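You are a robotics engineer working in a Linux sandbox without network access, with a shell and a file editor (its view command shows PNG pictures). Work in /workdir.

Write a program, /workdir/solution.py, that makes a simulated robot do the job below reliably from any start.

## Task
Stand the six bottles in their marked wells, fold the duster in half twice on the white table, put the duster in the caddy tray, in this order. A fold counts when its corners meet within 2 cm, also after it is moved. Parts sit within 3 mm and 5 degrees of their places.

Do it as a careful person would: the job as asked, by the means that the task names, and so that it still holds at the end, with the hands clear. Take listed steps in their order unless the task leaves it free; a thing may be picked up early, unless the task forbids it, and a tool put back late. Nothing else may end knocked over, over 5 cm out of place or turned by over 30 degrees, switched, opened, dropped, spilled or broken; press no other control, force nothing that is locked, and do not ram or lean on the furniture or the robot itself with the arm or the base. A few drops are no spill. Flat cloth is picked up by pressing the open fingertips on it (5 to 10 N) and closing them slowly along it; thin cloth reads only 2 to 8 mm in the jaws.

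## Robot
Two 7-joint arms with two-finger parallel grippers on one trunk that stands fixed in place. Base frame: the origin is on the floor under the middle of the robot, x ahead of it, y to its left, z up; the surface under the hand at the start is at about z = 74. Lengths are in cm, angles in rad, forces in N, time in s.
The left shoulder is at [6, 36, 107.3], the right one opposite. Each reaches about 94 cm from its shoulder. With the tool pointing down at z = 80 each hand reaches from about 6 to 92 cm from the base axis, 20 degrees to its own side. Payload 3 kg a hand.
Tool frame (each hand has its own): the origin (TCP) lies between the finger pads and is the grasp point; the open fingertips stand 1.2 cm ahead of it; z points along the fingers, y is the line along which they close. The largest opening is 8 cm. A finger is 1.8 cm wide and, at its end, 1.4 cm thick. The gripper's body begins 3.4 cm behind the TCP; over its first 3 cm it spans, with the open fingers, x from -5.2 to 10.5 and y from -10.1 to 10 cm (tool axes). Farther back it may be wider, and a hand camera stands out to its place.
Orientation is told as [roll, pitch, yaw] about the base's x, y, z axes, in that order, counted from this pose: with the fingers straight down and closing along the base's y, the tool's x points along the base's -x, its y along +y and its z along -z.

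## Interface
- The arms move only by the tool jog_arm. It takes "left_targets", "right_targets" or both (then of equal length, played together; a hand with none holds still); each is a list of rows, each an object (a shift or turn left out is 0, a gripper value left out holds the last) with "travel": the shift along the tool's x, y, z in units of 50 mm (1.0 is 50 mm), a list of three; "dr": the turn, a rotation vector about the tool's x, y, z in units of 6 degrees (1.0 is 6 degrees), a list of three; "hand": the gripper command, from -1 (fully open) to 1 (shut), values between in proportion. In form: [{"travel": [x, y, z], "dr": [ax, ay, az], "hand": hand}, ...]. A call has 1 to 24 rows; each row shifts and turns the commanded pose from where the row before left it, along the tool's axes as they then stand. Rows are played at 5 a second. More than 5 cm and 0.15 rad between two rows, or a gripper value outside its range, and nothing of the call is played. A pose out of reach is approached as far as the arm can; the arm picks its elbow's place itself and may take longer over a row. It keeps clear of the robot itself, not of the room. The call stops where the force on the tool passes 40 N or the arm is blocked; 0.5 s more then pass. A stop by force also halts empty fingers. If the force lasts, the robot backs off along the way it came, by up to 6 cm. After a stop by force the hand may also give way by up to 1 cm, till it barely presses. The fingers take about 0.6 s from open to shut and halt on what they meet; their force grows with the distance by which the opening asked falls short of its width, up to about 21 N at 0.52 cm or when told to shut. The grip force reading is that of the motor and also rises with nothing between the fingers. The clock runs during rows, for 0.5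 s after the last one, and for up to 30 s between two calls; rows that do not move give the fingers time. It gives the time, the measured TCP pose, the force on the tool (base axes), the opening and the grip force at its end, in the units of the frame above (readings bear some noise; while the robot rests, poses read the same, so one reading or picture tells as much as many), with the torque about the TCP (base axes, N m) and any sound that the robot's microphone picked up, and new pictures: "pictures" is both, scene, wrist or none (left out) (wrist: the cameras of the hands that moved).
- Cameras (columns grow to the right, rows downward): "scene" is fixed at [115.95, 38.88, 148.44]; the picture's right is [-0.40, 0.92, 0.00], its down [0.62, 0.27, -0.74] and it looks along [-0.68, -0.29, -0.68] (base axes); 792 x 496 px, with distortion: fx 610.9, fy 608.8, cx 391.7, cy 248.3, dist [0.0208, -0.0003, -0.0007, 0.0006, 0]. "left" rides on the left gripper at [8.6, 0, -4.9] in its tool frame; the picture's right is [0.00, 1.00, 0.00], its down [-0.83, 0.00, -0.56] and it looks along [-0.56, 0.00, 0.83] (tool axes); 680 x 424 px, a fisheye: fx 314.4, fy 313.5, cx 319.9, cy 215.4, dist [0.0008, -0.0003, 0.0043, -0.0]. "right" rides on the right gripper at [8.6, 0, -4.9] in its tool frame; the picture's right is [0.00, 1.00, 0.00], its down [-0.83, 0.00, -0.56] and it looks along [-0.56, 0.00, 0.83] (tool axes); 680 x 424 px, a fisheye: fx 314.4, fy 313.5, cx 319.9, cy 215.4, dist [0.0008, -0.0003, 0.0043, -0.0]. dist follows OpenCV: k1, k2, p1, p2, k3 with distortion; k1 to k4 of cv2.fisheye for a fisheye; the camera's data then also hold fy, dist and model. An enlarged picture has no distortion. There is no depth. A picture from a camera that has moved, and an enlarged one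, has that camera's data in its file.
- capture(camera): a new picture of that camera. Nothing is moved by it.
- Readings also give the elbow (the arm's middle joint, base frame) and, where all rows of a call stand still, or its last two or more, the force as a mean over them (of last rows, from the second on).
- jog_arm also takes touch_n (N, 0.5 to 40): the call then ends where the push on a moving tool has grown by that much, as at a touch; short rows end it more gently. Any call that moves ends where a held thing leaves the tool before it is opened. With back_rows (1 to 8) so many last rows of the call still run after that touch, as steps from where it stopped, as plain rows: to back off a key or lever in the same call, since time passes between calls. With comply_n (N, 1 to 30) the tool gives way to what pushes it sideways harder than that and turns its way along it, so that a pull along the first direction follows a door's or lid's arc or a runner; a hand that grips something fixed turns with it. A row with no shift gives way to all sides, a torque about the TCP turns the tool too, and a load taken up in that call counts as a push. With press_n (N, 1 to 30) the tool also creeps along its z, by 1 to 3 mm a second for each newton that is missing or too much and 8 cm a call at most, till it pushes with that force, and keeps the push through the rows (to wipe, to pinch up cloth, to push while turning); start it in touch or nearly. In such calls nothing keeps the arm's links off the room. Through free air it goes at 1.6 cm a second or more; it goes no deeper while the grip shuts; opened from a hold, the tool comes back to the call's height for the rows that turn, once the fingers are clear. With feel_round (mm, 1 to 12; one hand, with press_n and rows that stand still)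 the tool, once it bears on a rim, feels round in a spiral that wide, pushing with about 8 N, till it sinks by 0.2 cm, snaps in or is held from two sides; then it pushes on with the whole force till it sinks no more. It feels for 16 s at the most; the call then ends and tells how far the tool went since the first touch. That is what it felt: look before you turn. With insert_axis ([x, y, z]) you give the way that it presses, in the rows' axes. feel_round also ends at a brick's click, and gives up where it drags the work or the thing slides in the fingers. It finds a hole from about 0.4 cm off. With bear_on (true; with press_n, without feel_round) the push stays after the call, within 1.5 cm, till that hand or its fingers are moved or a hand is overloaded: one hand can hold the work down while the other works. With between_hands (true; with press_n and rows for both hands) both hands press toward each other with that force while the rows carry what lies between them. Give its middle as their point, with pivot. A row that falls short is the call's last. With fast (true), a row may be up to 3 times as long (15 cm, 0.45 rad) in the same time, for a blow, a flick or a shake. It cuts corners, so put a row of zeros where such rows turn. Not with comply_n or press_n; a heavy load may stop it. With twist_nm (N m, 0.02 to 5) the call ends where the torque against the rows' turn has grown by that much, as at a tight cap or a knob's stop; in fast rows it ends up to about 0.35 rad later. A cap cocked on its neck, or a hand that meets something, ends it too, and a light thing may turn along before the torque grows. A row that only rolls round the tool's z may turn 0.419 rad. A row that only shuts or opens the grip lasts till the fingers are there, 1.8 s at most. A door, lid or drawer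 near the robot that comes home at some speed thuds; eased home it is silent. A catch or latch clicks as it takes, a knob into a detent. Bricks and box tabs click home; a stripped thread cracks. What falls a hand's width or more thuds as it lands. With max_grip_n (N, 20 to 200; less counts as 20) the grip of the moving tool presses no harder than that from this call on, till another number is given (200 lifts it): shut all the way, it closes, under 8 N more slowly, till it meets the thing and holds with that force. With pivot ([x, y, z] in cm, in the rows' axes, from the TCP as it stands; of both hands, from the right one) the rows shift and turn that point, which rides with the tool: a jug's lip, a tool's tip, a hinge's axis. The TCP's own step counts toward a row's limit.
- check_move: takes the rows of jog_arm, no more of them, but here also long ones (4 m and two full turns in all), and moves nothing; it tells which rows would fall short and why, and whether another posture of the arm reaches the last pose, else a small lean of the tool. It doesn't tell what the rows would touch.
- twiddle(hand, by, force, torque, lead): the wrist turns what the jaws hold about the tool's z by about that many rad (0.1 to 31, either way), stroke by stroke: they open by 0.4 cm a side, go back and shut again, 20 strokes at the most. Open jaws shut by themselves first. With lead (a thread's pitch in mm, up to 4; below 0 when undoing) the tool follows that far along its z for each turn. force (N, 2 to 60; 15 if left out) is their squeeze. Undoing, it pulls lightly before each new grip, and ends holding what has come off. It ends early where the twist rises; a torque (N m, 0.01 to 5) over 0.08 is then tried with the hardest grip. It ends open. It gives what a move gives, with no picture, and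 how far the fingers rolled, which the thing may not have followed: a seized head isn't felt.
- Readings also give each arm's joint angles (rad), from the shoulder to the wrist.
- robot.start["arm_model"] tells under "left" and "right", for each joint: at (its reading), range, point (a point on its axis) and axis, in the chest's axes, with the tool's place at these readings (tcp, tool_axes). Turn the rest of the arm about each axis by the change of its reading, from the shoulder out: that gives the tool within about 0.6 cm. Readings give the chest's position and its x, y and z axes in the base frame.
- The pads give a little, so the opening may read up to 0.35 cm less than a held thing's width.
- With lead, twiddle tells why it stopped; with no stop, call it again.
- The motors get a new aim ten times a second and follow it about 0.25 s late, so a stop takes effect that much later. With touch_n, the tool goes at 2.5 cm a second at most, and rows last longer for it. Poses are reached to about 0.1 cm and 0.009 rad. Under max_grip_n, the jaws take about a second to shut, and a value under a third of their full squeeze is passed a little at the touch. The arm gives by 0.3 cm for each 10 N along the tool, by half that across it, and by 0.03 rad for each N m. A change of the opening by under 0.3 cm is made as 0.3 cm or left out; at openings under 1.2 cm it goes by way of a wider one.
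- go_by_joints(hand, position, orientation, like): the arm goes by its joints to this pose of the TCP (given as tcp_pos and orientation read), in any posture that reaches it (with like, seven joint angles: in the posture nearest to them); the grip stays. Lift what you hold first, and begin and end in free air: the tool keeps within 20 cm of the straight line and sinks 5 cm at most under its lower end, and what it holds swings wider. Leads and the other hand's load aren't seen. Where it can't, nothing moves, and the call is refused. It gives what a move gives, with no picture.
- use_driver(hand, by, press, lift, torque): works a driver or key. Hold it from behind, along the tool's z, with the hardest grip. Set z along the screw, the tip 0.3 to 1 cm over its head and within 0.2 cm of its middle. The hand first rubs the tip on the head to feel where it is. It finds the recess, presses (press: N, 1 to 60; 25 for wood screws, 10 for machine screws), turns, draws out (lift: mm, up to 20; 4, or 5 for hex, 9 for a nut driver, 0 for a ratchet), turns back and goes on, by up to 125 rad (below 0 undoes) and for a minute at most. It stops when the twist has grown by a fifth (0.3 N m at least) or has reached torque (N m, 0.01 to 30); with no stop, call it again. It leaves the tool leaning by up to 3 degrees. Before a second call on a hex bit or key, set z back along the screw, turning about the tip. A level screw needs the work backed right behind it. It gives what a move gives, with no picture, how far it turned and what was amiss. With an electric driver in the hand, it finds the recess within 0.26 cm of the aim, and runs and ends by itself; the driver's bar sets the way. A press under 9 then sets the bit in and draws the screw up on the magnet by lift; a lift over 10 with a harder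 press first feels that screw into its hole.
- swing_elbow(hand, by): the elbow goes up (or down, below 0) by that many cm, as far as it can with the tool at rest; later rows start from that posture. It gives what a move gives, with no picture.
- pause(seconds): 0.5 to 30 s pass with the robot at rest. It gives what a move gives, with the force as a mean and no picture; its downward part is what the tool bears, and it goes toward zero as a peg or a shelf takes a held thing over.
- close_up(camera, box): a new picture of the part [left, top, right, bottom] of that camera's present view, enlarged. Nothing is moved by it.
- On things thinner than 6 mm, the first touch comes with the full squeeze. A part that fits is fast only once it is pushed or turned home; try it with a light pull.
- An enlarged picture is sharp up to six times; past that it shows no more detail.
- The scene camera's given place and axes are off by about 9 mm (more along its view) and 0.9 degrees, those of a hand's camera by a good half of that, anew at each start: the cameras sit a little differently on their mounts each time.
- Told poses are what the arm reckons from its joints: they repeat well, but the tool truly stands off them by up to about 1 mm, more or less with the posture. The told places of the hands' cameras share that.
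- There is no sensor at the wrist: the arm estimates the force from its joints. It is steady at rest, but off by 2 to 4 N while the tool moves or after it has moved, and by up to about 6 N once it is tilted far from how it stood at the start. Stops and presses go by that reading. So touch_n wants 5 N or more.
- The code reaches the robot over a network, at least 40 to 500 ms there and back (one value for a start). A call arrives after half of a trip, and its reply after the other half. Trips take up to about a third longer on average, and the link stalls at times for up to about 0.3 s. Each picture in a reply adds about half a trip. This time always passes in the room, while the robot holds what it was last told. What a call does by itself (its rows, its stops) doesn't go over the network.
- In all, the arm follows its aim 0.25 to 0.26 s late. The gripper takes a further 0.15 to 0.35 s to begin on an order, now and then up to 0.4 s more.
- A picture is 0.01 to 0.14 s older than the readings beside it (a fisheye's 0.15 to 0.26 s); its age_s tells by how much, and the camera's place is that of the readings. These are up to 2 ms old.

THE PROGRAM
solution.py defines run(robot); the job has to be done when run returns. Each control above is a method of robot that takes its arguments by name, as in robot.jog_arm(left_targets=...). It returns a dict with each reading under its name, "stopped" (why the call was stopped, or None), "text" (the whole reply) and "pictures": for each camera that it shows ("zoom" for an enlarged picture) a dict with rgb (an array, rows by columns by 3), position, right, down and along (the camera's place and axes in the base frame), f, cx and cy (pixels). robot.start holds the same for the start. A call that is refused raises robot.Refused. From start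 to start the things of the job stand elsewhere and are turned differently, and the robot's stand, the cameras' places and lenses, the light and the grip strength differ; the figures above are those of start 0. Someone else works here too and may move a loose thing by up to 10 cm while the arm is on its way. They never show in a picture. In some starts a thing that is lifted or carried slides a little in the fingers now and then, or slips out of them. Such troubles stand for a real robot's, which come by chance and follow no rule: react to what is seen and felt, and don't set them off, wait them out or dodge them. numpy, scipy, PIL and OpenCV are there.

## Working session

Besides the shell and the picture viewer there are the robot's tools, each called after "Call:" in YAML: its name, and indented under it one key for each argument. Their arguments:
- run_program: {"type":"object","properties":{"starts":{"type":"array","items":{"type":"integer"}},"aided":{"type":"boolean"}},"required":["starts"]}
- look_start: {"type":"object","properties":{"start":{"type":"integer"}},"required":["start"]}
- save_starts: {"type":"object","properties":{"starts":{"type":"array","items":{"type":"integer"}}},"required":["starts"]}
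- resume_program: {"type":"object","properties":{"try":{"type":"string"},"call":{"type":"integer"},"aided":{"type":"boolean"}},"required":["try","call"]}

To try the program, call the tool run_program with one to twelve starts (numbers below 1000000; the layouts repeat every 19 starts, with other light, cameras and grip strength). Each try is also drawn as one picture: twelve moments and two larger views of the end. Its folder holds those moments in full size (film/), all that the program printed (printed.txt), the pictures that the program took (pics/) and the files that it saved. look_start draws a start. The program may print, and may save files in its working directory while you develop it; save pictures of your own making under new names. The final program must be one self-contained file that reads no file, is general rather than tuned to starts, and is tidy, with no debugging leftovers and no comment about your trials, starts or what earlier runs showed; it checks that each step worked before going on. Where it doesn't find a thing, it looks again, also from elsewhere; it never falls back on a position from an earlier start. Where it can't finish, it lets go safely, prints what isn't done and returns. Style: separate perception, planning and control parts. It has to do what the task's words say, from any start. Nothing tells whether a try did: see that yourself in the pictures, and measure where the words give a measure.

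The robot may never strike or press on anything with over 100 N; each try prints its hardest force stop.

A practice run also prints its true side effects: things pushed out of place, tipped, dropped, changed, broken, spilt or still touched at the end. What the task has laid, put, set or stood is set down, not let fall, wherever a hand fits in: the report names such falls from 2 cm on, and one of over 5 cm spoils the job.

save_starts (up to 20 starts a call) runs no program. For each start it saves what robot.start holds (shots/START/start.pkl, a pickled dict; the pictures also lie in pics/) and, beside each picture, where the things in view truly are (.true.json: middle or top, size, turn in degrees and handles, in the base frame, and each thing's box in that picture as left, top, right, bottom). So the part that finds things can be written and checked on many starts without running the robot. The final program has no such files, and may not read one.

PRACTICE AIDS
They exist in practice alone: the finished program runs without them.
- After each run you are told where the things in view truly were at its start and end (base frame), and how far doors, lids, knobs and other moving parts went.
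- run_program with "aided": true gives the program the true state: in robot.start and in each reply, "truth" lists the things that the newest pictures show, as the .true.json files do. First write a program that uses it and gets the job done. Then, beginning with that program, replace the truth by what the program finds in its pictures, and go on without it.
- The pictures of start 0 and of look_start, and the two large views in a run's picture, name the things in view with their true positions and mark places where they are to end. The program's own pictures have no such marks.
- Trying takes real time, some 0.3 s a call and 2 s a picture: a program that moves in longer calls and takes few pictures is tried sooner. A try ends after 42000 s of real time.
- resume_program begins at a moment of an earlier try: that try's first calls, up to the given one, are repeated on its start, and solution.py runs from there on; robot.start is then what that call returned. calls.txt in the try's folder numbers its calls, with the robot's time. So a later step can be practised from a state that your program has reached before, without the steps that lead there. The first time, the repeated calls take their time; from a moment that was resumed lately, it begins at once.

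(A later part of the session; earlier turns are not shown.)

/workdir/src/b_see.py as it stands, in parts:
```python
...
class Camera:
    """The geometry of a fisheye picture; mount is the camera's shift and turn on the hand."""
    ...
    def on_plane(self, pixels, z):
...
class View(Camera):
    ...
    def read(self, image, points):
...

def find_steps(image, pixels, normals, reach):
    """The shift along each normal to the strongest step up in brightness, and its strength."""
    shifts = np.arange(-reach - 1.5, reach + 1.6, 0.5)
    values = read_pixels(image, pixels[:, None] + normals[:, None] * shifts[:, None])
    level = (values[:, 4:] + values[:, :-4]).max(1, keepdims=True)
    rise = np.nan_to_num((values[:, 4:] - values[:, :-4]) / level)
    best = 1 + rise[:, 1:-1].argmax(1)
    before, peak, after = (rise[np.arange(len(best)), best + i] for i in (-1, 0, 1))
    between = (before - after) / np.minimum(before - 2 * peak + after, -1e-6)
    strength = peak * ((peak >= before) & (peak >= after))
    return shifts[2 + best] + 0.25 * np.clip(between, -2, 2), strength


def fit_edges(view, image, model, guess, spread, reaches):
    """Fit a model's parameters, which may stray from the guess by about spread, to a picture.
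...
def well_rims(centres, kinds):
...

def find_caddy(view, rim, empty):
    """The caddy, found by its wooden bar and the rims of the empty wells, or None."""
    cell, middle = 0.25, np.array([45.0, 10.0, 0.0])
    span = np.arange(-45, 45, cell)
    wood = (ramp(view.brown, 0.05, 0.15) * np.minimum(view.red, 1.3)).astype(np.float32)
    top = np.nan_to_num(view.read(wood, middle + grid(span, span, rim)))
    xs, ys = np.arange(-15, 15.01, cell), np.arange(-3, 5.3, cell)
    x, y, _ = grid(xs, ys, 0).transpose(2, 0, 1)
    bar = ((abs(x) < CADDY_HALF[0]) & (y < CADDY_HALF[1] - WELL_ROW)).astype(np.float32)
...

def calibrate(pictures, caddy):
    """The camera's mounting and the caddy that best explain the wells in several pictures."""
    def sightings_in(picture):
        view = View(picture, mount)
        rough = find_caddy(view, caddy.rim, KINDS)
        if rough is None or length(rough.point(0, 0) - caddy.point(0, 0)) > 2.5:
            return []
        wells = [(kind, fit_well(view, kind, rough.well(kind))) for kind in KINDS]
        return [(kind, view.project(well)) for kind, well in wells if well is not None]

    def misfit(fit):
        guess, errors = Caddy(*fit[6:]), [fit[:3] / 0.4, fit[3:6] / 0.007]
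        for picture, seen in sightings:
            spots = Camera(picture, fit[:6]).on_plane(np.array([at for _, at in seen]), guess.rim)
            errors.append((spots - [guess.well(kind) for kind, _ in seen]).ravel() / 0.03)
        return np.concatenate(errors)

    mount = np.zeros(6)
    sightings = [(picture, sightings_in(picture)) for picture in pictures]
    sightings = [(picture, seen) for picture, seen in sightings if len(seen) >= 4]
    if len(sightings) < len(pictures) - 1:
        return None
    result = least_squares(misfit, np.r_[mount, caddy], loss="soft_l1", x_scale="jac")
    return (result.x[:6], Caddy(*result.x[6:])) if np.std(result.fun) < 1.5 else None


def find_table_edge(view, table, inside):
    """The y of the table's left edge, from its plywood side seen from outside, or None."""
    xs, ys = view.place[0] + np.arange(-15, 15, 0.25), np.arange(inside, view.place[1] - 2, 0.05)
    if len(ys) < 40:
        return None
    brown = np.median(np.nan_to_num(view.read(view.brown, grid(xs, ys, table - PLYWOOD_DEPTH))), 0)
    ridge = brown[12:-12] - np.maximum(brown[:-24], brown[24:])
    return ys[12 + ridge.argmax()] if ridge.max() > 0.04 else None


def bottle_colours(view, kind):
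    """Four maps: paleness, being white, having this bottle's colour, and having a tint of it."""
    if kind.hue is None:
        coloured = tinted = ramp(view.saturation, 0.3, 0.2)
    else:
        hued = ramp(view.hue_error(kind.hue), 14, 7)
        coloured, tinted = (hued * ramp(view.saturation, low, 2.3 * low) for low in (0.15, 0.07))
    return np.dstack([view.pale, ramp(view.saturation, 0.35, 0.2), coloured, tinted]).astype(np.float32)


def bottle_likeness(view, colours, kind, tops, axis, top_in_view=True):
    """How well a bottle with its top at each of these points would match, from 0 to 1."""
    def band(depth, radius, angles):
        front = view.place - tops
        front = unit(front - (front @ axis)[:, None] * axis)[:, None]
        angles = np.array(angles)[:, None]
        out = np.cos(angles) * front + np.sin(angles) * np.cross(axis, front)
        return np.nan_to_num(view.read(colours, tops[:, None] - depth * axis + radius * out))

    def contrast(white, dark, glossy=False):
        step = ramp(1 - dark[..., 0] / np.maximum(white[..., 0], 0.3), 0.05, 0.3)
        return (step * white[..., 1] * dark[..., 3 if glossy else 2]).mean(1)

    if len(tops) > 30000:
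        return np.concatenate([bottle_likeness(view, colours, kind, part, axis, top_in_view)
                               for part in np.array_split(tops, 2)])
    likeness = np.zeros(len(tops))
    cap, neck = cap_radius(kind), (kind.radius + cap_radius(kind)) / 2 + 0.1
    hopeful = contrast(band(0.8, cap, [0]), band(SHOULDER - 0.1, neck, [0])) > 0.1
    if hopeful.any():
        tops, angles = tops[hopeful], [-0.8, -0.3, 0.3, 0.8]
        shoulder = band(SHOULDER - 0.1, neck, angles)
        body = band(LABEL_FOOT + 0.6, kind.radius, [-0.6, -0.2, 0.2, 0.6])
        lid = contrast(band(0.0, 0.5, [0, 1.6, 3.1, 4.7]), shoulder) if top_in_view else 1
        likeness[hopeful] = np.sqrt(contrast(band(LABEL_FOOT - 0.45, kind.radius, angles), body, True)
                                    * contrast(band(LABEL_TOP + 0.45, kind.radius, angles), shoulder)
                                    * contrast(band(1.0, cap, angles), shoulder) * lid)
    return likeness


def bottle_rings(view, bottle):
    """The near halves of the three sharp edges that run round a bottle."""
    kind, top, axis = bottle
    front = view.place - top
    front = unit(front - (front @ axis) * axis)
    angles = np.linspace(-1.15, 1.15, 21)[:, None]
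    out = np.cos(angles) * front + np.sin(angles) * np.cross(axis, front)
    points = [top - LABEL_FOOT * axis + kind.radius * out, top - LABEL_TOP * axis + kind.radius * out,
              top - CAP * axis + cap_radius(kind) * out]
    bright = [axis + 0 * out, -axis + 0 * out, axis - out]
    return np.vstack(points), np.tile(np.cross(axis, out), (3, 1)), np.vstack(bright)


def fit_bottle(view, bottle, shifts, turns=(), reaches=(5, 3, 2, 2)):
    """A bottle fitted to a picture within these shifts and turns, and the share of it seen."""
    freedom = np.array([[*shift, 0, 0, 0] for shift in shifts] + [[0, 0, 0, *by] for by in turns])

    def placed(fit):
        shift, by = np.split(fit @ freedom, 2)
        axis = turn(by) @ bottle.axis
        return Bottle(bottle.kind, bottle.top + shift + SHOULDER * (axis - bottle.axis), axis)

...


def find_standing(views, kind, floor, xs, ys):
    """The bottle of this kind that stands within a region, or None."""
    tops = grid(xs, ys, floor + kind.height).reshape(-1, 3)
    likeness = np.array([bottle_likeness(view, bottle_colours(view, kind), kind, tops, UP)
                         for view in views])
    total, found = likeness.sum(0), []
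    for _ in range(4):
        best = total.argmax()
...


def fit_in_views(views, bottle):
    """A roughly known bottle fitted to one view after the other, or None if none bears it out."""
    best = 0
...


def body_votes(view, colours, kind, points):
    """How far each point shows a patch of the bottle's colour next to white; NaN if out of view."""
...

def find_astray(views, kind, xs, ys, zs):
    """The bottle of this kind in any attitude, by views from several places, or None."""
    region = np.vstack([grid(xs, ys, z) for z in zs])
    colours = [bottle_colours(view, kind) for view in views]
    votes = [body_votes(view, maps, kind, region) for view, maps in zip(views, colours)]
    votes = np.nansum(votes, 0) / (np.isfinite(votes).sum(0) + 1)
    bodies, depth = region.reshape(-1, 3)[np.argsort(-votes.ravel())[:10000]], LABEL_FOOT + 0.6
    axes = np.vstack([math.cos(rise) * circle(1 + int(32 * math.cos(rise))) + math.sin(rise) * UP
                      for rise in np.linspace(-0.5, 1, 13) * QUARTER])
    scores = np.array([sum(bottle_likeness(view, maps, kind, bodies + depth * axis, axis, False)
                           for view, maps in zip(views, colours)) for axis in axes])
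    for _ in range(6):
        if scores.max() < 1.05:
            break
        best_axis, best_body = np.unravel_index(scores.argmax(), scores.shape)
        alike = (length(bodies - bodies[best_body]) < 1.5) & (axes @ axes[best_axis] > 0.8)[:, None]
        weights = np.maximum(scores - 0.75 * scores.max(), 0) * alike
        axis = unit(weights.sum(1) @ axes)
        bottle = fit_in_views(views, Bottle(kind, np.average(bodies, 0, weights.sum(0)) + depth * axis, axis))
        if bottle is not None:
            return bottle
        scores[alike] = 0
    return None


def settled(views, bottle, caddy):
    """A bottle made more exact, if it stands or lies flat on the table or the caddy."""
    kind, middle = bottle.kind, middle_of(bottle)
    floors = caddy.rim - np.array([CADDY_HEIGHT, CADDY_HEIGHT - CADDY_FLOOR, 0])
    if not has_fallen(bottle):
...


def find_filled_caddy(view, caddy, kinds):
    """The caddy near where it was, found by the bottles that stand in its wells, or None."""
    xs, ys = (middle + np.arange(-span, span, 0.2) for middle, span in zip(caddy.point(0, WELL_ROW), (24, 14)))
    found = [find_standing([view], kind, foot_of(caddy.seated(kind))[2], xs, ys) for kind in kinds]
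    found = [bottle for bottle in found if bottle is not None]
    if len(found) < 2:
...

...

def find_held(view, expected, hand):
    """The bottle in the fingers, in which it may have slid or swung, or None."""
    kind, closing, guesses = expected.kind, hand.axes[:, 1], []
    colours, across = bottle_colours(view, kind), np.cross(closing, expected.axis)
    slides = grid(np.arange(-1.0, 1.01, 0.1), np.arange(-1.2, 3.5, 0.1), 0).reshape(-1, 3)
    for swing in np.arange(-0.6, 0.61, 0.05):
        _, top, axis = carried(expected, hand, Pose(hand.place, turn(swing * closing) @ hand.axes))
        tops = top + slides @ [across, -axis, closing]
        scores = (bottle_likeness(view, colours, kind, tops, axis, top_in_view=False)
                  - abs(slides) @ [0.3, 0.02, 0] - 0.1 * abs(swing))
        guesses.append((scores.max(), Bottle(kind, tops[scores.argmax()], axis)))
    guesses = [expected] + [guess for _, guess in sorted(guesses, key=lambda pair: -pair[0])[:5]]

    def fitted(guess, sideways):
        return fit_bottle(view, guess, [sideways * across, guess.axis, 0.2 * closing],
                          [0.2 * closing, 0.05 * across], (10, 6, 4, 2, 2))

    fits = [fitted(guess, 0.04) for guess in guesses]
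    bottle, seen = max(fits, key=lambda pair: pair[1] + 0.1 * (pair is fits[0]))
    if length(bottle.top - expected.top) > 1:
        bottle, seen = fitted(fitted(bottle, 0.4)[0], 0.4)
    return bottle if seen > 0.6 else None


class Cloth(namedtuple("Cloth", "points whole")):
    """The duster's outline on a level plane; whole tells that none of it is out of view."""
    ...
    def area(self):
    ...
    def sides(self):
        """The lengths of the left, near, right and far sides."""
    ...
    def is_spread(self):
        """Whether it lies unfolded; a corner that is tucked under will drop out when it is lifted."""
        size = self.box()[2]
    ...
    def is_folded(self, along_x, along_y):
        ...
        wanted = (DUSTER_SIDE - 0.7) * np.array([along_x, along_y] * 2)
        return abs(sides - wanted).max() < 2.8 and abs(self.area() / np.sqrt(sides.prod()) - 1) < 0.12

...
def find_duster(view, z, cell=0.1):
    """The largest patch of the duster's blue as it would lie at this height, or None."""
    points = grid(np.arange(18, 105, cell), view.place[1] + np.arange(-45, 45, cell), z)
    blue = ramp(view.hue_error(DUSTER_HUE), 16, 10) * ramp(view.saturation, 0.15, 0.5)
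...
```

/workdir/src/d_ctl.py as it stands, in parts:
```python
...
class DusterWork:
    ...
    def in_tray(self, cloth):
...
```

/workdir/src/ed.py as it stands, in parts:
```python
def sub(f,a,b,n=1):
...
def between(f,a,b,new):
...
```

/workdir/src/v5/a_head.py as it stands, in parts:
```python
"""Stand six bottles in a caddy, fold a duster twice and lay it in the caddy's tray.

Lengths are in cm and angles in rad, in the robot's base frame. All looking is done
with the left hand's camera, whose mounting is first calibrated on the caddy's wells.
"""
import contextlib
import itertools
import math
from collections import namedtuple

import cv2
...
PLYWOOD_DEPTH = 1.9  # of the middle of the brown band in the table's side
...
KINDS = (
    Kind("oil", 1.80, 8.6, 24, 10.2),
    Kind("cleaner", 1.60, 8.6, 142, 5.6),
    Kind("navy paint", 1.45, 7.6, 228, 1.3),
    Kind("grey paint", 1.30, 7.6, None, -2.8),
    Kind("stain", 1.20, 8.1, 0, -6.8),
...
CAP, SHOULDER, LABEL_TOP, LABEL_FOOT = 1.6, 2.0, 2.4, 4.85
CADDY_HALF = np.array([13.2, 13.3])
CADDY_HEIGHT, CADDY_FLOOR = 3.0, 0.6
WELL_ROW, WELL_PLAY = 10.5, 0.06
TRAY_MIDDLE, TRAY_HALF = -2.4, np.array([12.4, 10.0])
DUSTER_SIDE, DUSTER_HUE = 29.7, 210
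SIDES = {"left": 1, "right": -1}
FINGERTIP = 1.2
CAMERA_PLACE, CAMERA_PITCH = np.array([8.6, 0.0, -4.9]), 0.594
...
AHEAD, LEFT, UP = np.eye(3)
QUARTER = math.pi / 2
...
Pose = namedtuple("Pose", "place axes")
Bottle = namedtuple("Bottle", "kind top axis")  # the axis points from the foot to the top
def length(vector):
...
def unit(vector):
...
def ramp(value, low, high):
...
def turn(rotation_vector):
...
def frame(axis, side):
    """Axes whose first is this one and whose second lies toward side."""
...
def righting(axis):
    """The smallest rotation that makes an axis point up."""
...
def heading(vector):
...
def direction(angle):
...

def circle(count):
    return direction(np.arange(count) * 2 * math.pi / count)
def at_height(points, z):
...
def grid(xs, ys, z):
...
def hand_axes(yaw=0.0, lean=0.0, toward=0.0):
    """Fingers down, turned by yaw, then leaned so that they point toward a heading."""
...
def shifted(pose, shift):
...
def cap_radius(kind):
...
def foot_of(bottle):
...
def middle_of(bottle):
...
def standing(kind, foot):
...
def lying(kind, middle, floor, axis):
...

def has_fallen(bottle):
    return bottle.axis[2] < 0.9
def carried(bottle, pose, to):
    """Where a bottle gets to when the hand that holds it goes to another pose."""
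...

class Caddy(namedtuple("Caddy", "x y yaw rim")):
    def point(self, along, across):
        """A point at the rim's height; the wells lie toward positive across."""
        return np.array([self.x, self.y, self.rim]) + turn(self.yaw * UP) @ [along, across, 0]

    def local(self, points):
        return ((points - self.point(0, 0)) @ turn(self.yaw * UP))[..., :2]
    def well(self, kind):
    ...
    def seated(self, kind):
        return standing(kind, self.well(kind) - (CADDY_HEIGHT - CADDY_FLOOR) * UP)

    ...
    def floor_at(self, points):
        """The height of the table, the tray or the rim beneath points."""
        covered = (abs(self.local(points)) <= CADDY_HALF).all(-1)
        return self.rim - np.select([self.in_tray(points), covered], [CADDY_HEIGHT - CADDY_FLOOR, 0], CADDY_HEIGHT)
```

```bash
cd /workdir/src; mkdir -p v6; cp a_head.py b_see.py c_plan.py d_ctl.py v6/; python - <<'E'
from ed import *
# ---------------------------------------------------------------- head
between(A,'"""Stand six','import contextlib','''"""Stand six bottles in a caddy, fold a duster twice and lay it in the caddy's tray.

The left hand seats the bottles. Both hands make the first fold and lay the strip so that
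one end overhangs the table's left edge; there the left hand can clamp all layers, for the
second fold and again for the way into the tray. All looking is done with the left hand's
camera, whose mounting is first calibrated on the caddy's wells.

Lengths are in cm and angles in rad, in the robot's base frame.
"""
''')
sub(A,'''def circle(count):''','''def span(middle, reach, step):
    return middle + np.arange(-reach, reach, step)


def circle(count):''')
sub(A,'''class Caddy(namedtuple("Caddy", "x y yaw rim")):
''','''class Caddy(namedtuple("Caddy", "x y yaw rim")):
    """A tray with a row of wells in a bar along its left side."""

''')
sub(A,'''    def local(self, points):''','''    def moved(self, shift):
        return self._replace(x=self.x + shift[0], y=self.y + shift[1])

    def local(self, points):''')
sub(A,'''        return self.rim - np.select([self.in_tray(points), covered], [CADDY_HEIGHT - CADDY_FLOOR, 0], CADDY_HEIGHT)''',
'''        return self.rim - np.select([self.in_tray(points), covered], [WELL_DEPTH, 0], CADDY_HEIGHT)''')
sub(A,'(CADDY_HEIGHT - CADDY_FLOOR) * UP','WELL_DEPTH * UP')
sub(A,'WELL_ROW, WELL_PLAY = 10.5, 0.06','WELL_ROW, WELL_PLAY, WELL_DEPTH = 10.5, 0.06, CADDY_HEIGHT - CADDY_FLOOR')
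sub(A,'''def has_fallen(bottle):''','''def is_on_cap(kind, gap):
    """Whether fingers with this gap hold a bottle's cap rather than its body."""
    return gap < kind.radius + cap_radius(kind) - 0.1


def has_fallen(bottle):''')
# ---------------------------------------------------------------- perception
between(B,'def find_caddy(','def calibrate(','''def guess_caddies(view, rim, cell=0.25):
    """The few places and turns at which the caddy's wooden bar matches the picture best."""
    middle, offsets = np.array([45.0, 10.0, 0.0]), span(0, 45, cell)
    wood = (ramp(view.brown, 0.05, 0.15) * np.minimum(view.red, 1.3)).astype(np.float32)
    top = np.nan_to_num(view.read(wood, middle + grid(offsets, offsets, rim)))
    xs, ys = np.arange(-15, 15.01, cell), np.arange(-3, 5.3, cell)
    x, y, _ = grid(xs, ys, 0).transpose(2, 0, 1)
    bar = ((abs(x) < CADDY_HALF[0]) & (y < CADDY_HALF[1] - WELL_ROW)).astype(np.float32)
    for kind in KINDS:
        bar[np.hypot(x - kind.well_offset, y) < kind.radius] = 0.3
    scores, guesses = [], []
    for degrees in range(0, 360, 3):
        warp = cv2.getRotationMatrix2D((len(offsets) / 2,) * 2, -degrees, 1)
        turned = cv2.warpAffine(top, warp, top.shape)
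        match = cv2.matchTemplate(turned, bar - bar.mean(), cv2.TM_CCORR)
        _, score, _, (column, row) = cv2.minMaxLoc(match)
        yaw = math.radians(degrees)
        offset = [offsets[row] - xs[0], offsets[column] - ys[0] - WELL_ROW, 0]
        scores.append(score)
        guesses.append(Caddy(*(middle + turn(yaw * UP) @ offset)[:2], yaw, rim))
    scores = np.array(scores)
    peaks = (scores >= np.roll(scores, 1)) & (scores >= np.roll(scores, -1))
    return [guesses[i] for i in np.argsort(-scores * peaks)[:6]]


def find_caddy(view, rim, empty):
    """The caddy, found by its bar and the rims of the empty wells, or None."""
    def rims(fit):
        return well_rims([Caddy(*fit).well(kind) for kind in empty], empty)

    fits = [fit_edges(view, view.red, rims, guess, [1, 1, 0.1, 0.5], (7, 4, 2, 2))
            for guess in guess_caddies(view, rim)]
    fit, seen = max(fits, key=lambda pair: pair[1].mean())
    return Caddy(*fit) if seen.mean() > 0.7 else None


''')
sub(B,'''            spots = Camera(picture, fit[:6]).on_plane(np.array([at for _, at in seen]), guess.rim)
            errors.append((spots - [guess.well(kind) for kind, _ in seen]).ravel() / 0.03)''',
'''            kinds, pixels = zip(*seen)
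            spots = Camera(picture, fit[:6]).on_plane(np.array(pixels), guess.rim)
            errors.append((spots - [guess.well(kind) for kind in kinds]).ravel() / 0.03)''')
sub(B,'''    xs, ys = view.place[0] + np.arange(-15, 15, 0.25), np.arange(inside, view.place[1] - 2, 0.05)
    if len(ys) < 40:
        return None
    brown = np.median(np.nan_to_num(view.read(view.brown, grid(xs, ys, table - PLYWOOD_DEPTH))), 0)
''','''    ys = np.arange(inside, view.place[1] - 2, 0.05)
    if len(ys) < 40:
        return None
    points = grid(span(view.place[0], 15, 0.25), ys, table - PLYWOOD_DEPTH)
    brown = np.median(np.nan_to_num(view.read(view.brown, points)), 0)
''')
sub(B,'''    return np.dstack([view.pale, ramp(view.saturation, 0.35, 0.2), coloured, tinted]).astype(np.float32)''',
'''    white = ramp(view.saturation, 0.35, 0.2)
    return np.dstack([view.pale, white, coloured, tinted]).astype(np.float32)''')
between(B,'    cap, neck = cap_radius(kind)','def fit_bottle(','''    cap, neck = cap_radius(kind), (kind.radius + cap_radius(kind)) / 2 + 0.1
    hopeful = contrast(band(0.8, cap, [0]), band(SHOULDER - 0.1, neck, [0])) > 0.1
    if hopeful.any():
        tops, angles = tops[hopeful], [-0.8, -0.3, 0.3, 0.8]
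        shoulder = band(SHOULDER - 0.1, neck, angles)
        body = band(LABEL_FOOT + 0.6, kind.radius, [-0.6, -0.2, 0.2, 0.6])
        steps = [contrast(band(LABEL_FOOT - 0.45, kind.radius, angles), body, glossy=True),
                 contrast(band(LABEL_TOP + 0.45, kind.radius, angles), shoulder),
                 contrast(band(1.0, cap, angles), shoulder)]
        if top_in_view:
            steps.append(contrast(band(0.0, 0.5, [0, 1.6, 3.1, 4.7]), shoulder))
        likeness[hopeful] = np.sqrt(np.prod(steps, 0))
    return likeness


def bottle_rings(view, bottle):
    """The near halves of the three sharp edges that run round a bottle."""
    kind, top, axis = bottle
    front = view.place - top
    front = unit(front - (front @ axis) * axis)
    angles = np.linspace(-1.15, 1.15, 21)[:, None]
    out = np.cos(angles) * front + np.sin(angles) * np.cross(axis, front)
    points = [top - LABEL_FOOT * axis + kind.radius * out,
              top - LABEL_TOP * axis + kind.radius * out,
              top - CAP * axis + cap_radius(kind) * out]
    bright = [axis + 0 * out, -axis + 0 * out, axis - out]
    return np.vstack(points), np.tile(np.cross(axis, out), (3, 1)), np.vstack(bright)


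''')
sub(B,'''    likeness = np.array([bottle_likeness(view, bottle_colours(view, kind), kind, tops, UP)
                         for view in views])
    total, found = likeness.sum(0), []
''','''    total = sum(bottle_likeness(view, bottle_colours(view, kind), kind, tops, UP) for view in views)
    found = []
''')
sub(B,'"""A roughly known bottle fitted to one view after the other, or None if none bears it out."""','"""A roughly known bottle fitted to one view after the other; None if none bears it out."""')
between(B,'def find_astray(','def settled(','''def find_astray(views, kind, xs, ys, zs):
    """The bottle of this kind in any attitude, by views from several places, or None."""
    region = np.vstack([grid(xs, ys, z) for z in zs])
    colours = [bottle_colours(view, kind) for view in views]
    votes = [body_votes(view, maps, kind, region) for view, maps in zip(views, colours)]
    votes = np.nansum(votes, 0) / (np.isfinite(votes).sum(0) + 1)
    bodies, depth = region.reshape(-1, 3)[np.argsort(-votes.ravel())[:10000]], LABEL_FOOT + 0.6
    axes = np.vstack([math.cos(rise) * circle(1 + int(32 * math.cos(rise))) + math.sin(rise) * UP
                      for rise in np.linspace(-0.5, 1, 13) * QUARTER])
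    scores = np.array([sum(bottle_likeness(view, maps, kind, bodies + depth * axis, axis, False)
                           for view, maps in zip(views, colours)) for axis in axes])
    for _ in range(6):
        if scores.max() < 1.05:
            break
        best_axis, best_body = np.unravel_index(scores.argmax(), scores.shape)
        alike = np.outer(axes @ axes[best_axis] > 0.8, length(bodies - bodies[best_body]) < 1.5)
        weights = np.maximum(scores - 0.75 * scores.max(), 0) * alike
        axis, body = unit(weights.sum(1) @ axes), np.average(bodies, 0, weights.sum(0))
        bottle = fit_in_views(views, Bottle(kind, body + depth * axis, axis))
        if bottle is not None:
            return bottle
        scores[alike] = 0
    return None


''')
sub(B,'[CADDY_HEIGHT, CADDY_HEIGHT - CADDY_FLOOR, 0]','[CADDY_HEIGHT, WELL_DEPTH, 0]')
sub(B,'''    xs, ys = (middle + np.arange(-span, span, 0.2) for middle, span in zip(caddy.point(0, WELL_ROW), (24, 14)))
    found = [find_standing([view], kind, foot_of(caddy.seated(kind))[2], xs, ys) for kind in kinds]
''','''    x, y, _ = caddy.point(0, WELL_ROW)
    found = [find_standing([view], kind, caddy.rim - WELL_DEPTH, span(x, 24, 0.2), span(y, 14, 0.2))
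             for kind in kinds]
''')
between(B,'def find_held(','class Cloth(','''def find_held(view, expected, hand):
    """The bottle in the fingers, in which it may have slid or swung, or None."""
    def fitted(guess, sideways):
        return fit_bottle(view, guess, [sideways * across, guess.axis, 0.2 * closing],
                          [0.2 * closing, 0.05 * across], (10, 6, 4, 2, 2))

    kind, closing, guesses = expected.kind, hand.axes[:, 1], []
    colours, across = bottle_colours(view, kind), np.cross(closing, expected.axis)
    slides = grid(np.arange(-1.0, 1.01, 0.1), np.arange(-1.2, 3.5, 0.1), 0).reshape(-1, 3)
    for swing in np.arange(-0.6, 0.61, 0.05):
        _, top, axis = carried(expected, hand, Pose(hand.place, turn(swing * closing) @ hand.axes))
        tops = top + slides @ [across, -axis, closing]
        scores = (bottle_likeness(view, colours, kind, tops, axis, top_in_view=False)
                  - abs(slides) @ [0.3, 0.02, 0] - 0.1 * abs(swing))
        guesses.append((scores.max(), Bottle(kind, tops[scores.argmax()], axis)))
    guesses = [expected] + [guess for _, guess in sorted(guesses, key=lambda pair: -pair[0])[:5]]
    fits = [fitted(guess, 0.04) for guess in guesses]
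    bottle, seen = max(fits, key=lambda pair: pair[1] + 0.1 * (pair is fits[0]))
    if length(bottle.top - expected.top) > 1:
        for _ in range(2):
            bottle, seen = fitted(bottle, 0.4)
    return bottle if seen > 0.6 else None


''')
sub(B,'"""Whether it lies unfolded; a corner that is tucked under will drop out when it is lifted."""','"""Whether it lies unfolded; a corner that is tucked under drops out when it is lifted."""')
sub(B,'''        return abs(sides - wanted).max() < 2.8 and abs(self.area() / np.sqrt(sides.prod()) - 1) < 0.12''',
'''        filled = self.area() / np.sqrt(sides.prod())
        return abs(sides - wanted).max() < 2.8 and abs(filled - 1) < 0.12''')
sub(B,'view.place[1] + np.arange(-45, 45, cell)','span(view.place[1], 45, cell)')
sub(B,'''def find_steps(image, pixels, normals, reach):
    """The shift along each normal to the strongest step up in brightness, and its strength."""''','''def find_steps(image, pixels, normals, reach):
    """The shift along each normal to the strongest step up in brightness, and its strength."""''')
E
cat > c_plan.py <<'E'
# ======================================================================================
# Planning
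# ======================================================================================

GRIP_DEPTHS = (2.8, 2.45, 2.1)  # of the grasp point below a bottle's top; deeper is safer
SEAT_TILTS = (0.0, -0.15, -0.3)  # tilted back, the hand gets nearer to its shoulder
FALLEN_TILTS = np.arange(-6, 7) * 0.15
FINGER_ROOM = 0.7  # between an open finger and the bottle
OFF_TABLE = 3.5  # a bottle's height near the table's edge; it must not drag even if it slides
EDGE_ROOM = 20.0  # from that edge, so that a bottle that falls stays on the table

PINCH_SPAN, PINCH_OPENING, PINCH_FORCE = 10.0, 4.0, 7.0
OVERHANG = 2.15  # of the folded duster beyond the table's edge, where it can be clamped
CLAMP_ROOM = 0.45  # between the clamping fingertips and that edge

Grasp = namedtuple("Grasp", "cost pose opening")
Stroke = namedtuple("Stroke", "cost tips shift rolls")


class Reach:
    """Tells how near an arm is to being stretched or doubled up in a pose."""

    def __init__(self, start, hand):
        model = start["arm_model"][hand]
        shoulder, elbow, wrist = np.array(model["point"], float)[[0, 3, 4]]
        self.shoulder = np.array(start["chest position"]) + shoulder
        self.longest = length(elbow - shoulder) + length(wrist - elbow)
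        bend = (model["range"][3][1] - model["at"][3]) * np.array(model["axis"][3])
        self.shortest = length(elbow - shoulder + turn(bend) @ (wrist - elbow))
        to_tool = model["tcp"] - wrist
        self.to_tool = to_tool @ frame(np.array(model["tool_axes"][2]), to_tool)

    def wrist(self, pose):
        return pose.place - frame(pose.axes[:, 2], pose.place - self.shoulder) @ self.to_tool

    def strain(self, pose):
        """A cost that is zero in easy reach, also for the way up from the pose."""
        wrist = self.wrist(pose) - self.shoulder
        spare, slack = self.longest - length(wrist), length(wrist[:2]) - self.shortest
        return math.inf if spare < 0.3 else 4 * max(1.2 - spare, 0) + np.clip(1 - slack, 0, 5)


def viewpoint(eye, yaw, pitch=CAMERA_PITCH):
    """The pose that puts the camera at eye, looking along yaw and pitch up from straight down."""
    axes = hand_axes(yaw, pitch - CAMERA_PITCH, yaw)
    return Pose(np.array(eye, float) - axes @ CAMERA_PLACE, axes)


def tilted_hand(place, yaw, tilt):
    """A pose in which the fingers close level and point ahead of straight down by tilt."""
    return Pose(place, hand_axes(yaw, tilt, yaw))


def above_floor(pose, floor):
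    """The pose, raised if need be till the fingertips clear a height."""
    sag = FINGERTIP * -pose.axes[2, 2] + 0.9 * abs(pose.axes[2, 0])
    return shifted(pose, max(floor + sag - pose.place[2], 0) * UP)


def opening_for(kind, skew=0.0):
    return min(8, 2 * (kind.radius + FINGER_ROOM) / math.cos(skew) + 1.8 * abs(math.tan(skew)))


def closing_yaw(hand):
    return heading(hand.axes[:, 1]) - QUARTER


def placing(bottle, hand, goal, yaw):
    """The pose that brings a held bottle to a goal, with the hand at this yaw."""
    in_hand = frame(bottle.axis, hand.axes[:, 1]).T @ hand.axes
    axes = frame(goal.axis, direction(yaw + QUARTER)) @ in_hand
    return Pose(goal.top - carried(bottle, hand, Pose(np.zeros(3), axes)).top, axes)


def gripped(bottle, hand):
    """A fallen bottle as the closing fingers turn and centre it."""
    closing = hand.axes[:, 1]
    axis = unit(bottle.axis - (bottle.axis @ closing) * closing)
    depth = (bottle.top - hand.place) @ bottle.axis
    grasped = bottle.top - depth * bottle.axis
    centred = grasped - ((grasped - hand.place) @ closing) * closing
    return Bottle(bottle.kind, centred + depth * axis, axis)


def surface_points(bottle):
    kind, top, axis = bottle
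    out = circle(16) @ righting(axis)
    rings = [top - depth * axis + out * (cap_radius(kind) if depth < CAP else kind.radius)
             for depth in np.r_[0, 0.8, np.linspace(SHOULDER, kind.height, 9)]]
    return np.vstack([*rings, foot_of(bottle)])


def caddy_points(caddy):
    along, across = (np.linspace(-half, half, 45) for half in CADDY_HALF - 0.01)
    top = grid(along, across, 0).reshape(-1, 3) @ turn(caddy.yaw * UP).T + caddy.point(0, 0)
    top[:, 2] = caddy.floor_at(top)
    return np.vstack([top - depth * UP for depth in (0, 1, 2)])


def hand_clearance(pose, opening, points):
    """The least distance from these points to the fingers and the gripper's body."""
    local = (points - pose.place) @ pose.axes
    local[:, 1] = abs(local[:, 1])
    pad = opening / 2
    boxes = (([-0.9, pad, -0.8], [0.9, pad + 1.5, FINGERTIP]),
             ([-1.1, pad, -3.4], [1.1, pad + 2.7, -0.8]),
             ([-5.2, 0, -25], [10.5, 10.1, -3.4]))
    return min(length(local - np.clip(local, low, high)).min(initial=9) for low, high in boxes)


class Planner:
    """Plans what the left hand does with one bottle among the others, the caddy and the table."""

    def __init__(self, reach, caddy, edge, others):
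        self.reach, self.caddy, self.edge = reach, caddy, edge
        self.table = caddy.rim - CADDY_HEIGHT
        self.things = np.vstack([caddy_points(caddy), *map(surface_points, others)])
        top = grid(np.arange(15, 105, 0.7), edge - np.arange(0, 45, 0.7), self.table - 0.3)
        self.points = np.vstack([self.things, top.reshape(-1, 3)])

    def clearance(self, pose, opening, bottle=None):
        points = self.points if bottle is None else np.vstack([self.points, surface_points(bottle)])
        wrist = length(points - self.reach.wrist(pose)).min() - 7
        return min(wrist, hand_clearance(pose, opening, points[length(points - pose.place) < 20]))

    def cost(self, pose, opening, bottle=None):
        """Zero for a pose that is clear and in easy reach, infinite for one that won't do."""
        strain = self.reach.strain(pose)
        room = self.clearance(pose, opening, bottle) if strain < math.inf else 0
        return strain + 4 * max(0.55 - room, 0) if room > 0.2 else math.inf

    def standing_ways(self, bottle):
        """Cost, depth, yaw and tilt of ways to take a bottle, and whether they can seat it."""
        kind, seats = bottle.kind, {}
        for depth, tilt in itertools.product(GRIP_DEPTHS, SEAT_TILTS):
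            seat = tilted_hand(self.caddy.seated(kind).top - depth * UP, self.caddy.yaw, tilt)
            seats[depth, tilt] = (2 * (GRIP_DEPTHS[0] - depth) - 2 * tilt
                                  + self.cost(seat, opening_for(kind)))
        for (depth, tilt), cost in seats.items():
            for yaw in np.radians(np.arange(-120, 61, 15)):
                yield cost + 0.3 * abs(yaw), depth, yaw, tilt, True
        outward = heading(bottle.top - self.reach.shoulder)
        leans = [(yaw, 0.0) for yaw in np.radians(np.arange(-120, 61, 30))]
        for lean in (0.3, 0.45, 0.6, 0.75):
            leans += [(outward, lean), (outward - math.pi, -lean)]
        for depth, (yaw, tilt) in itertools.product(GRIP_DEPTHS, leans):
            cost = 3 + 3 * abs(tilt) + 0.3 * abs(yaw) + GRIP_DEPTHS[0] - depth
            yield min(seats.values()) + cost, depth, yaw, tilt, False

    def standing_grasp(self, bottle):
        """The best grasp of a standing bottle, and whether it also serves to seat it."""
        best, seats_it = Grasp(math.inf, None, opening_for(bottle.kind)), False
        for cost, depth, yaw, tilt, direct in sorted(self.standing_ways(bottle)):
            if cost >= best.cost:
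                break
            pose = tilted_hand(bottle.top - depth * UP, yaw, tilt)
            cost += self.cost(pose, best.opening, bottle)
            if cost < best.cost:
                best, seats_it = Grasp(cost, pose, best.opening), direct
        return best, seats_it

    def fallen_grasps(self, bottle):
        """Grasps of a fallen bottle, best first: from the cap's side it can be stood up at once."""
        kind, top, axis = bottle
        floor, grasps = self.caddy.floor_at(middle_of(bottle)) + 0.45, []
        depths = (GRIP_DEPTHS[0], kind.height / 2, kind.height - 1.8)
        for depth, skew, flip, tilt in itertools.product(
                depths, (0, 0.3, -0.3, 0.6, -0.6), (0, math.pi), FALLEN_TILTS):
            pose = tilted_hand(top - depth * axis, heading(-axis) + flip + skew, tilt)
            pose, opening = above_floor(pose, floor), opening_for(kind, skew)
            handy = depth == GRIP_DEPTHS[0] and not flip and tilt > 0.25
            cost = self.cost(pose, opening, bottle) + 3 * abs(skew) + abs(tilt) + 1.5 * (not handy)
            if cost < math.inf:
                grasps.append(Grasp(cost, pose, opening))
        return sorted(grasps, key=lambda grasp: grasp.cost)

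    def strokes(self, bottle):
        """Strokes of the fingertips that push or roll a fallen bottle toward open space."""
        caddy, middle, radius = self.caddy, middle_of(bottle), bottle.kind.radius
        home = caddy.point(0, TRAY_MIDDLE - 4) if caddy.in_tray(middle) else [72, self.edge - 9]
        homeward = heading(home[:2] - middle[:2])
        for veer, lift, aside, behind in itertools.product(
                (0, -1.2, 1.2), (0.9, 1.5 * radius), (0, 0.4, -0.4), (1.2, 1.8, 2.6, 3.4)):
            way = direction(homeward + veer)
            rear = ((middle - surface_points(bottle)) @ way).max()
            tips = middle - (rear + behind) * way + aside * np.cross(UP, way)
            if not veer or (middle + 12 * way)[1] < self.edge - 4:
                cost = 4 * abs(veer) + lift + abs(aside) + 0.1 * behind
                tips = at_height(tips, caddy.floor_at(middle) + lift)
                yield Stroke(cost, tips, (behind + 4) * way, False)
        across = unit(np.cross(UP, bottle.axis))
        across *= math.copysign(1, across @ direction(homeward))
        if across @ direction(homeward) > 0.3:
            for behind in (0.7, 0.4, 0.1, -0.15):
                tips = middle - behind * across + (radius - 0.3) * UP
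                yield Stroke(4.5 - behind, tips, (1.8 + 2 * behind) * across, True)

    def nudges(self, bottle):
        """The poses in which the shut fingers begin and end such strokes, the best first."""
        ways = itertools.product(self.strokes(bottle), range(4), FALLEN_TILTS)
        for stroke, quarters, tilt in sorted(ways, key=lambda way: way[0].cost + abs(way[2])):
            if stroke.rolls and tilt and quarters % 2 == 0:
                continue
            axes = tilted_hand(stroke.tips, heading(stroke.shift) + quarters * QUARTER, tilt).axes
            begin = above_floor(Pose(stroke.tips - FINGERTIP * axes[:, 2], axes), stroke.tips[2])
            poses = [shifted(begin, share * stroke.shift) for share in np.linspace(0, 1, 8)]
            if (self.cost(begin, 0, None if stroke.rolls else bottle) < 3
                    and all(self.cost(pose, 0) < 3 for pose in poses)):
                yield begin, poses[-1]

    def way_inward(self, bottle, hand):
        """A clear, level shift that takes a held bottle in from the table's edge."""
        things, points = KDTree(self.things), surface_points(bottle) + OFF_TABLE * UP
        hand, opening = shifted(hand, OFF_TABLE * UP), 2 * bottle.kind.radius
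        room = min(1.2, things.query(points)[0].min() - 0.05)
        (x, y, _), shifts = middle_of(bottle), [np.zeros(3)]
        for way in direction(np.radians(np.arange(-160, -19, 10))):
            for shift in np.arange(1, 22)[:, None] * way:
                if (not min(x, self.caddy.x) <= x + shift[0] <= max(x, 85)
                        or things.query(points + shift)[0].min() < room
                        or self.cost(shifted(hand, shift), opening) > 3 + self.reach.strain(hand)):
                    break
                shifts.append(shift)
        return min(shifts, key=lambda shift: max(y + shift[1] - self.edge + EDGE_ROOM, 0)
                   + 0.25 * length(shift) + 0.1 * shift[0])

    def free_spots(self):
        """The best few spots to set a bottle down, each with its cost and how crowded it is."""
        ys = self.edge - np.array([6.5, 8.5])
        spots = grid(np.arange(36, 79, 2), ys, self.table).reshape(-1, 3)
        crowding = 13 - length(spots[:, None, :2] - self.things[:, :2]).min(1, initial=13)
        costs = 0.15 * crowding + 0.02 * abs(spots[:, 0] - 68) + 0.1 * (ys[0] - spots[:, 1])
        return [(spots[i], costs[i], crowding[i]) for i in costs.argsort()[:6]]

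    def setting_aside(self, bottle, hand):
        """The cost of the best way to set a held bottle down, its goal and the hand's yaw."""
        kind, options = bottle.kind, []
        leaned = abs(bottle.axis[2]) > 0.01 and has_fallen(bottle)
        yaws = ((closing_yaw(hand), 9 * has_fallen(bottle)), (QUARTER, 0.5), (-QUARTER, 0.5))
        for spot, spot_cost, crowding in self.free_spots():
            goals = [(standing(kind, spot), yaw, 3 * leaned + cost) for yaw, cost in yaws]
            for side, yaw in itertools.product((1, -1), (QUARTER, -QUARTER)):
                flat = lying(kind, spot - 1.5 * LEFT, self.table, side * LEFT)
                goals.append((flat, yaw, 2 + 2 * crowding))
            for goal, yaw, cost in goals:
                pose = placing(bottle, hand, goal, yaw)
                awkward = pose.axes[2, 2] > -0.2 or pose.axes[1, 2] > 0.4
                cost += spot_cost + min(self.cost(pose, opening_for(kind)), 20) + 40 * awkward
                options.append((cost, goal, yaw))
        return min(options, key=lambda option: option[0])


def pinch_poses(middle, yaw, z, pitch=0.0):
    """Both hands on a line across the duster, their wrists leaning apart."""
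    return {hand: Pose(at_height(middle, z) + side * PINCH_SPAN * direction(yaw + QUARTER),
                       turn(-pitch * LEFT) @ hand_axes(yaw - QUARTER, 0.2, yaw - side * QUARTER))
            for hand, side in SIDES.items()}


def first_fold_path(edge, table):
    """Lifted by its middle line, the duster hangs doubled; this trails it flat toward the robot."""
    y = edge + OVERHANG - DUSTER_SIDE / 2
    stations = ((75.5, 18, 0.35), (74.5, 16, 0.35), (67.5, 11, 0.3), (59.5, 4, 0.2), (58, 2.8, 0.2))
    return [pinch_poses([x, y], 0.0, table + height, pitch) for x, height, pitch in stations]


def fingertips_at(x, y, z, lean=0.0, yaw=0.0):
    """The pose with the fingertips at a point, leaning in over the table's left edge."""
    axes = hand_axes(yaw, lean, yaw - QUARTER)
    return Pose(np.array([x, y, z]) - FINGERTIP * axes[:, 2], axes)


def tray_path(caddy, table):
    """Trailed over the table and the rim, the hanging layers are combed flat before they land."""
    stations = ((36, 17), (33, 14), (20, 7.5), (8, 7), (-2, 6), (-4.5, 3.3))
    yaw = caddy.yaw + QUARTER
    return [fingertips_at(*caddy.point(ahead, TRAY_MIDDLE)[:2], table + height, 0.3, yaw)
            for ahead, height in stations]

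E
awk 'length>100{print FILENAME": "$0}' a_head.py b_see.py c_plan.py; tail -c 200 b_see.py | cat -A | tail -4; tail -c 100 a_head.py | cat -A
```

```text
    unseen = cv2.dilate(np.isnan(blue).astype(np.uint8), np.ones((7, 7)))$
    return Cloth(points[rows, columns], not unseen[rows, columns].any())$
$
$
      return self.rim - np.select([self.in_tray(points), covered], [WELL_DEPTH, 0], CADDY_HEIGHT)$
$
$
```

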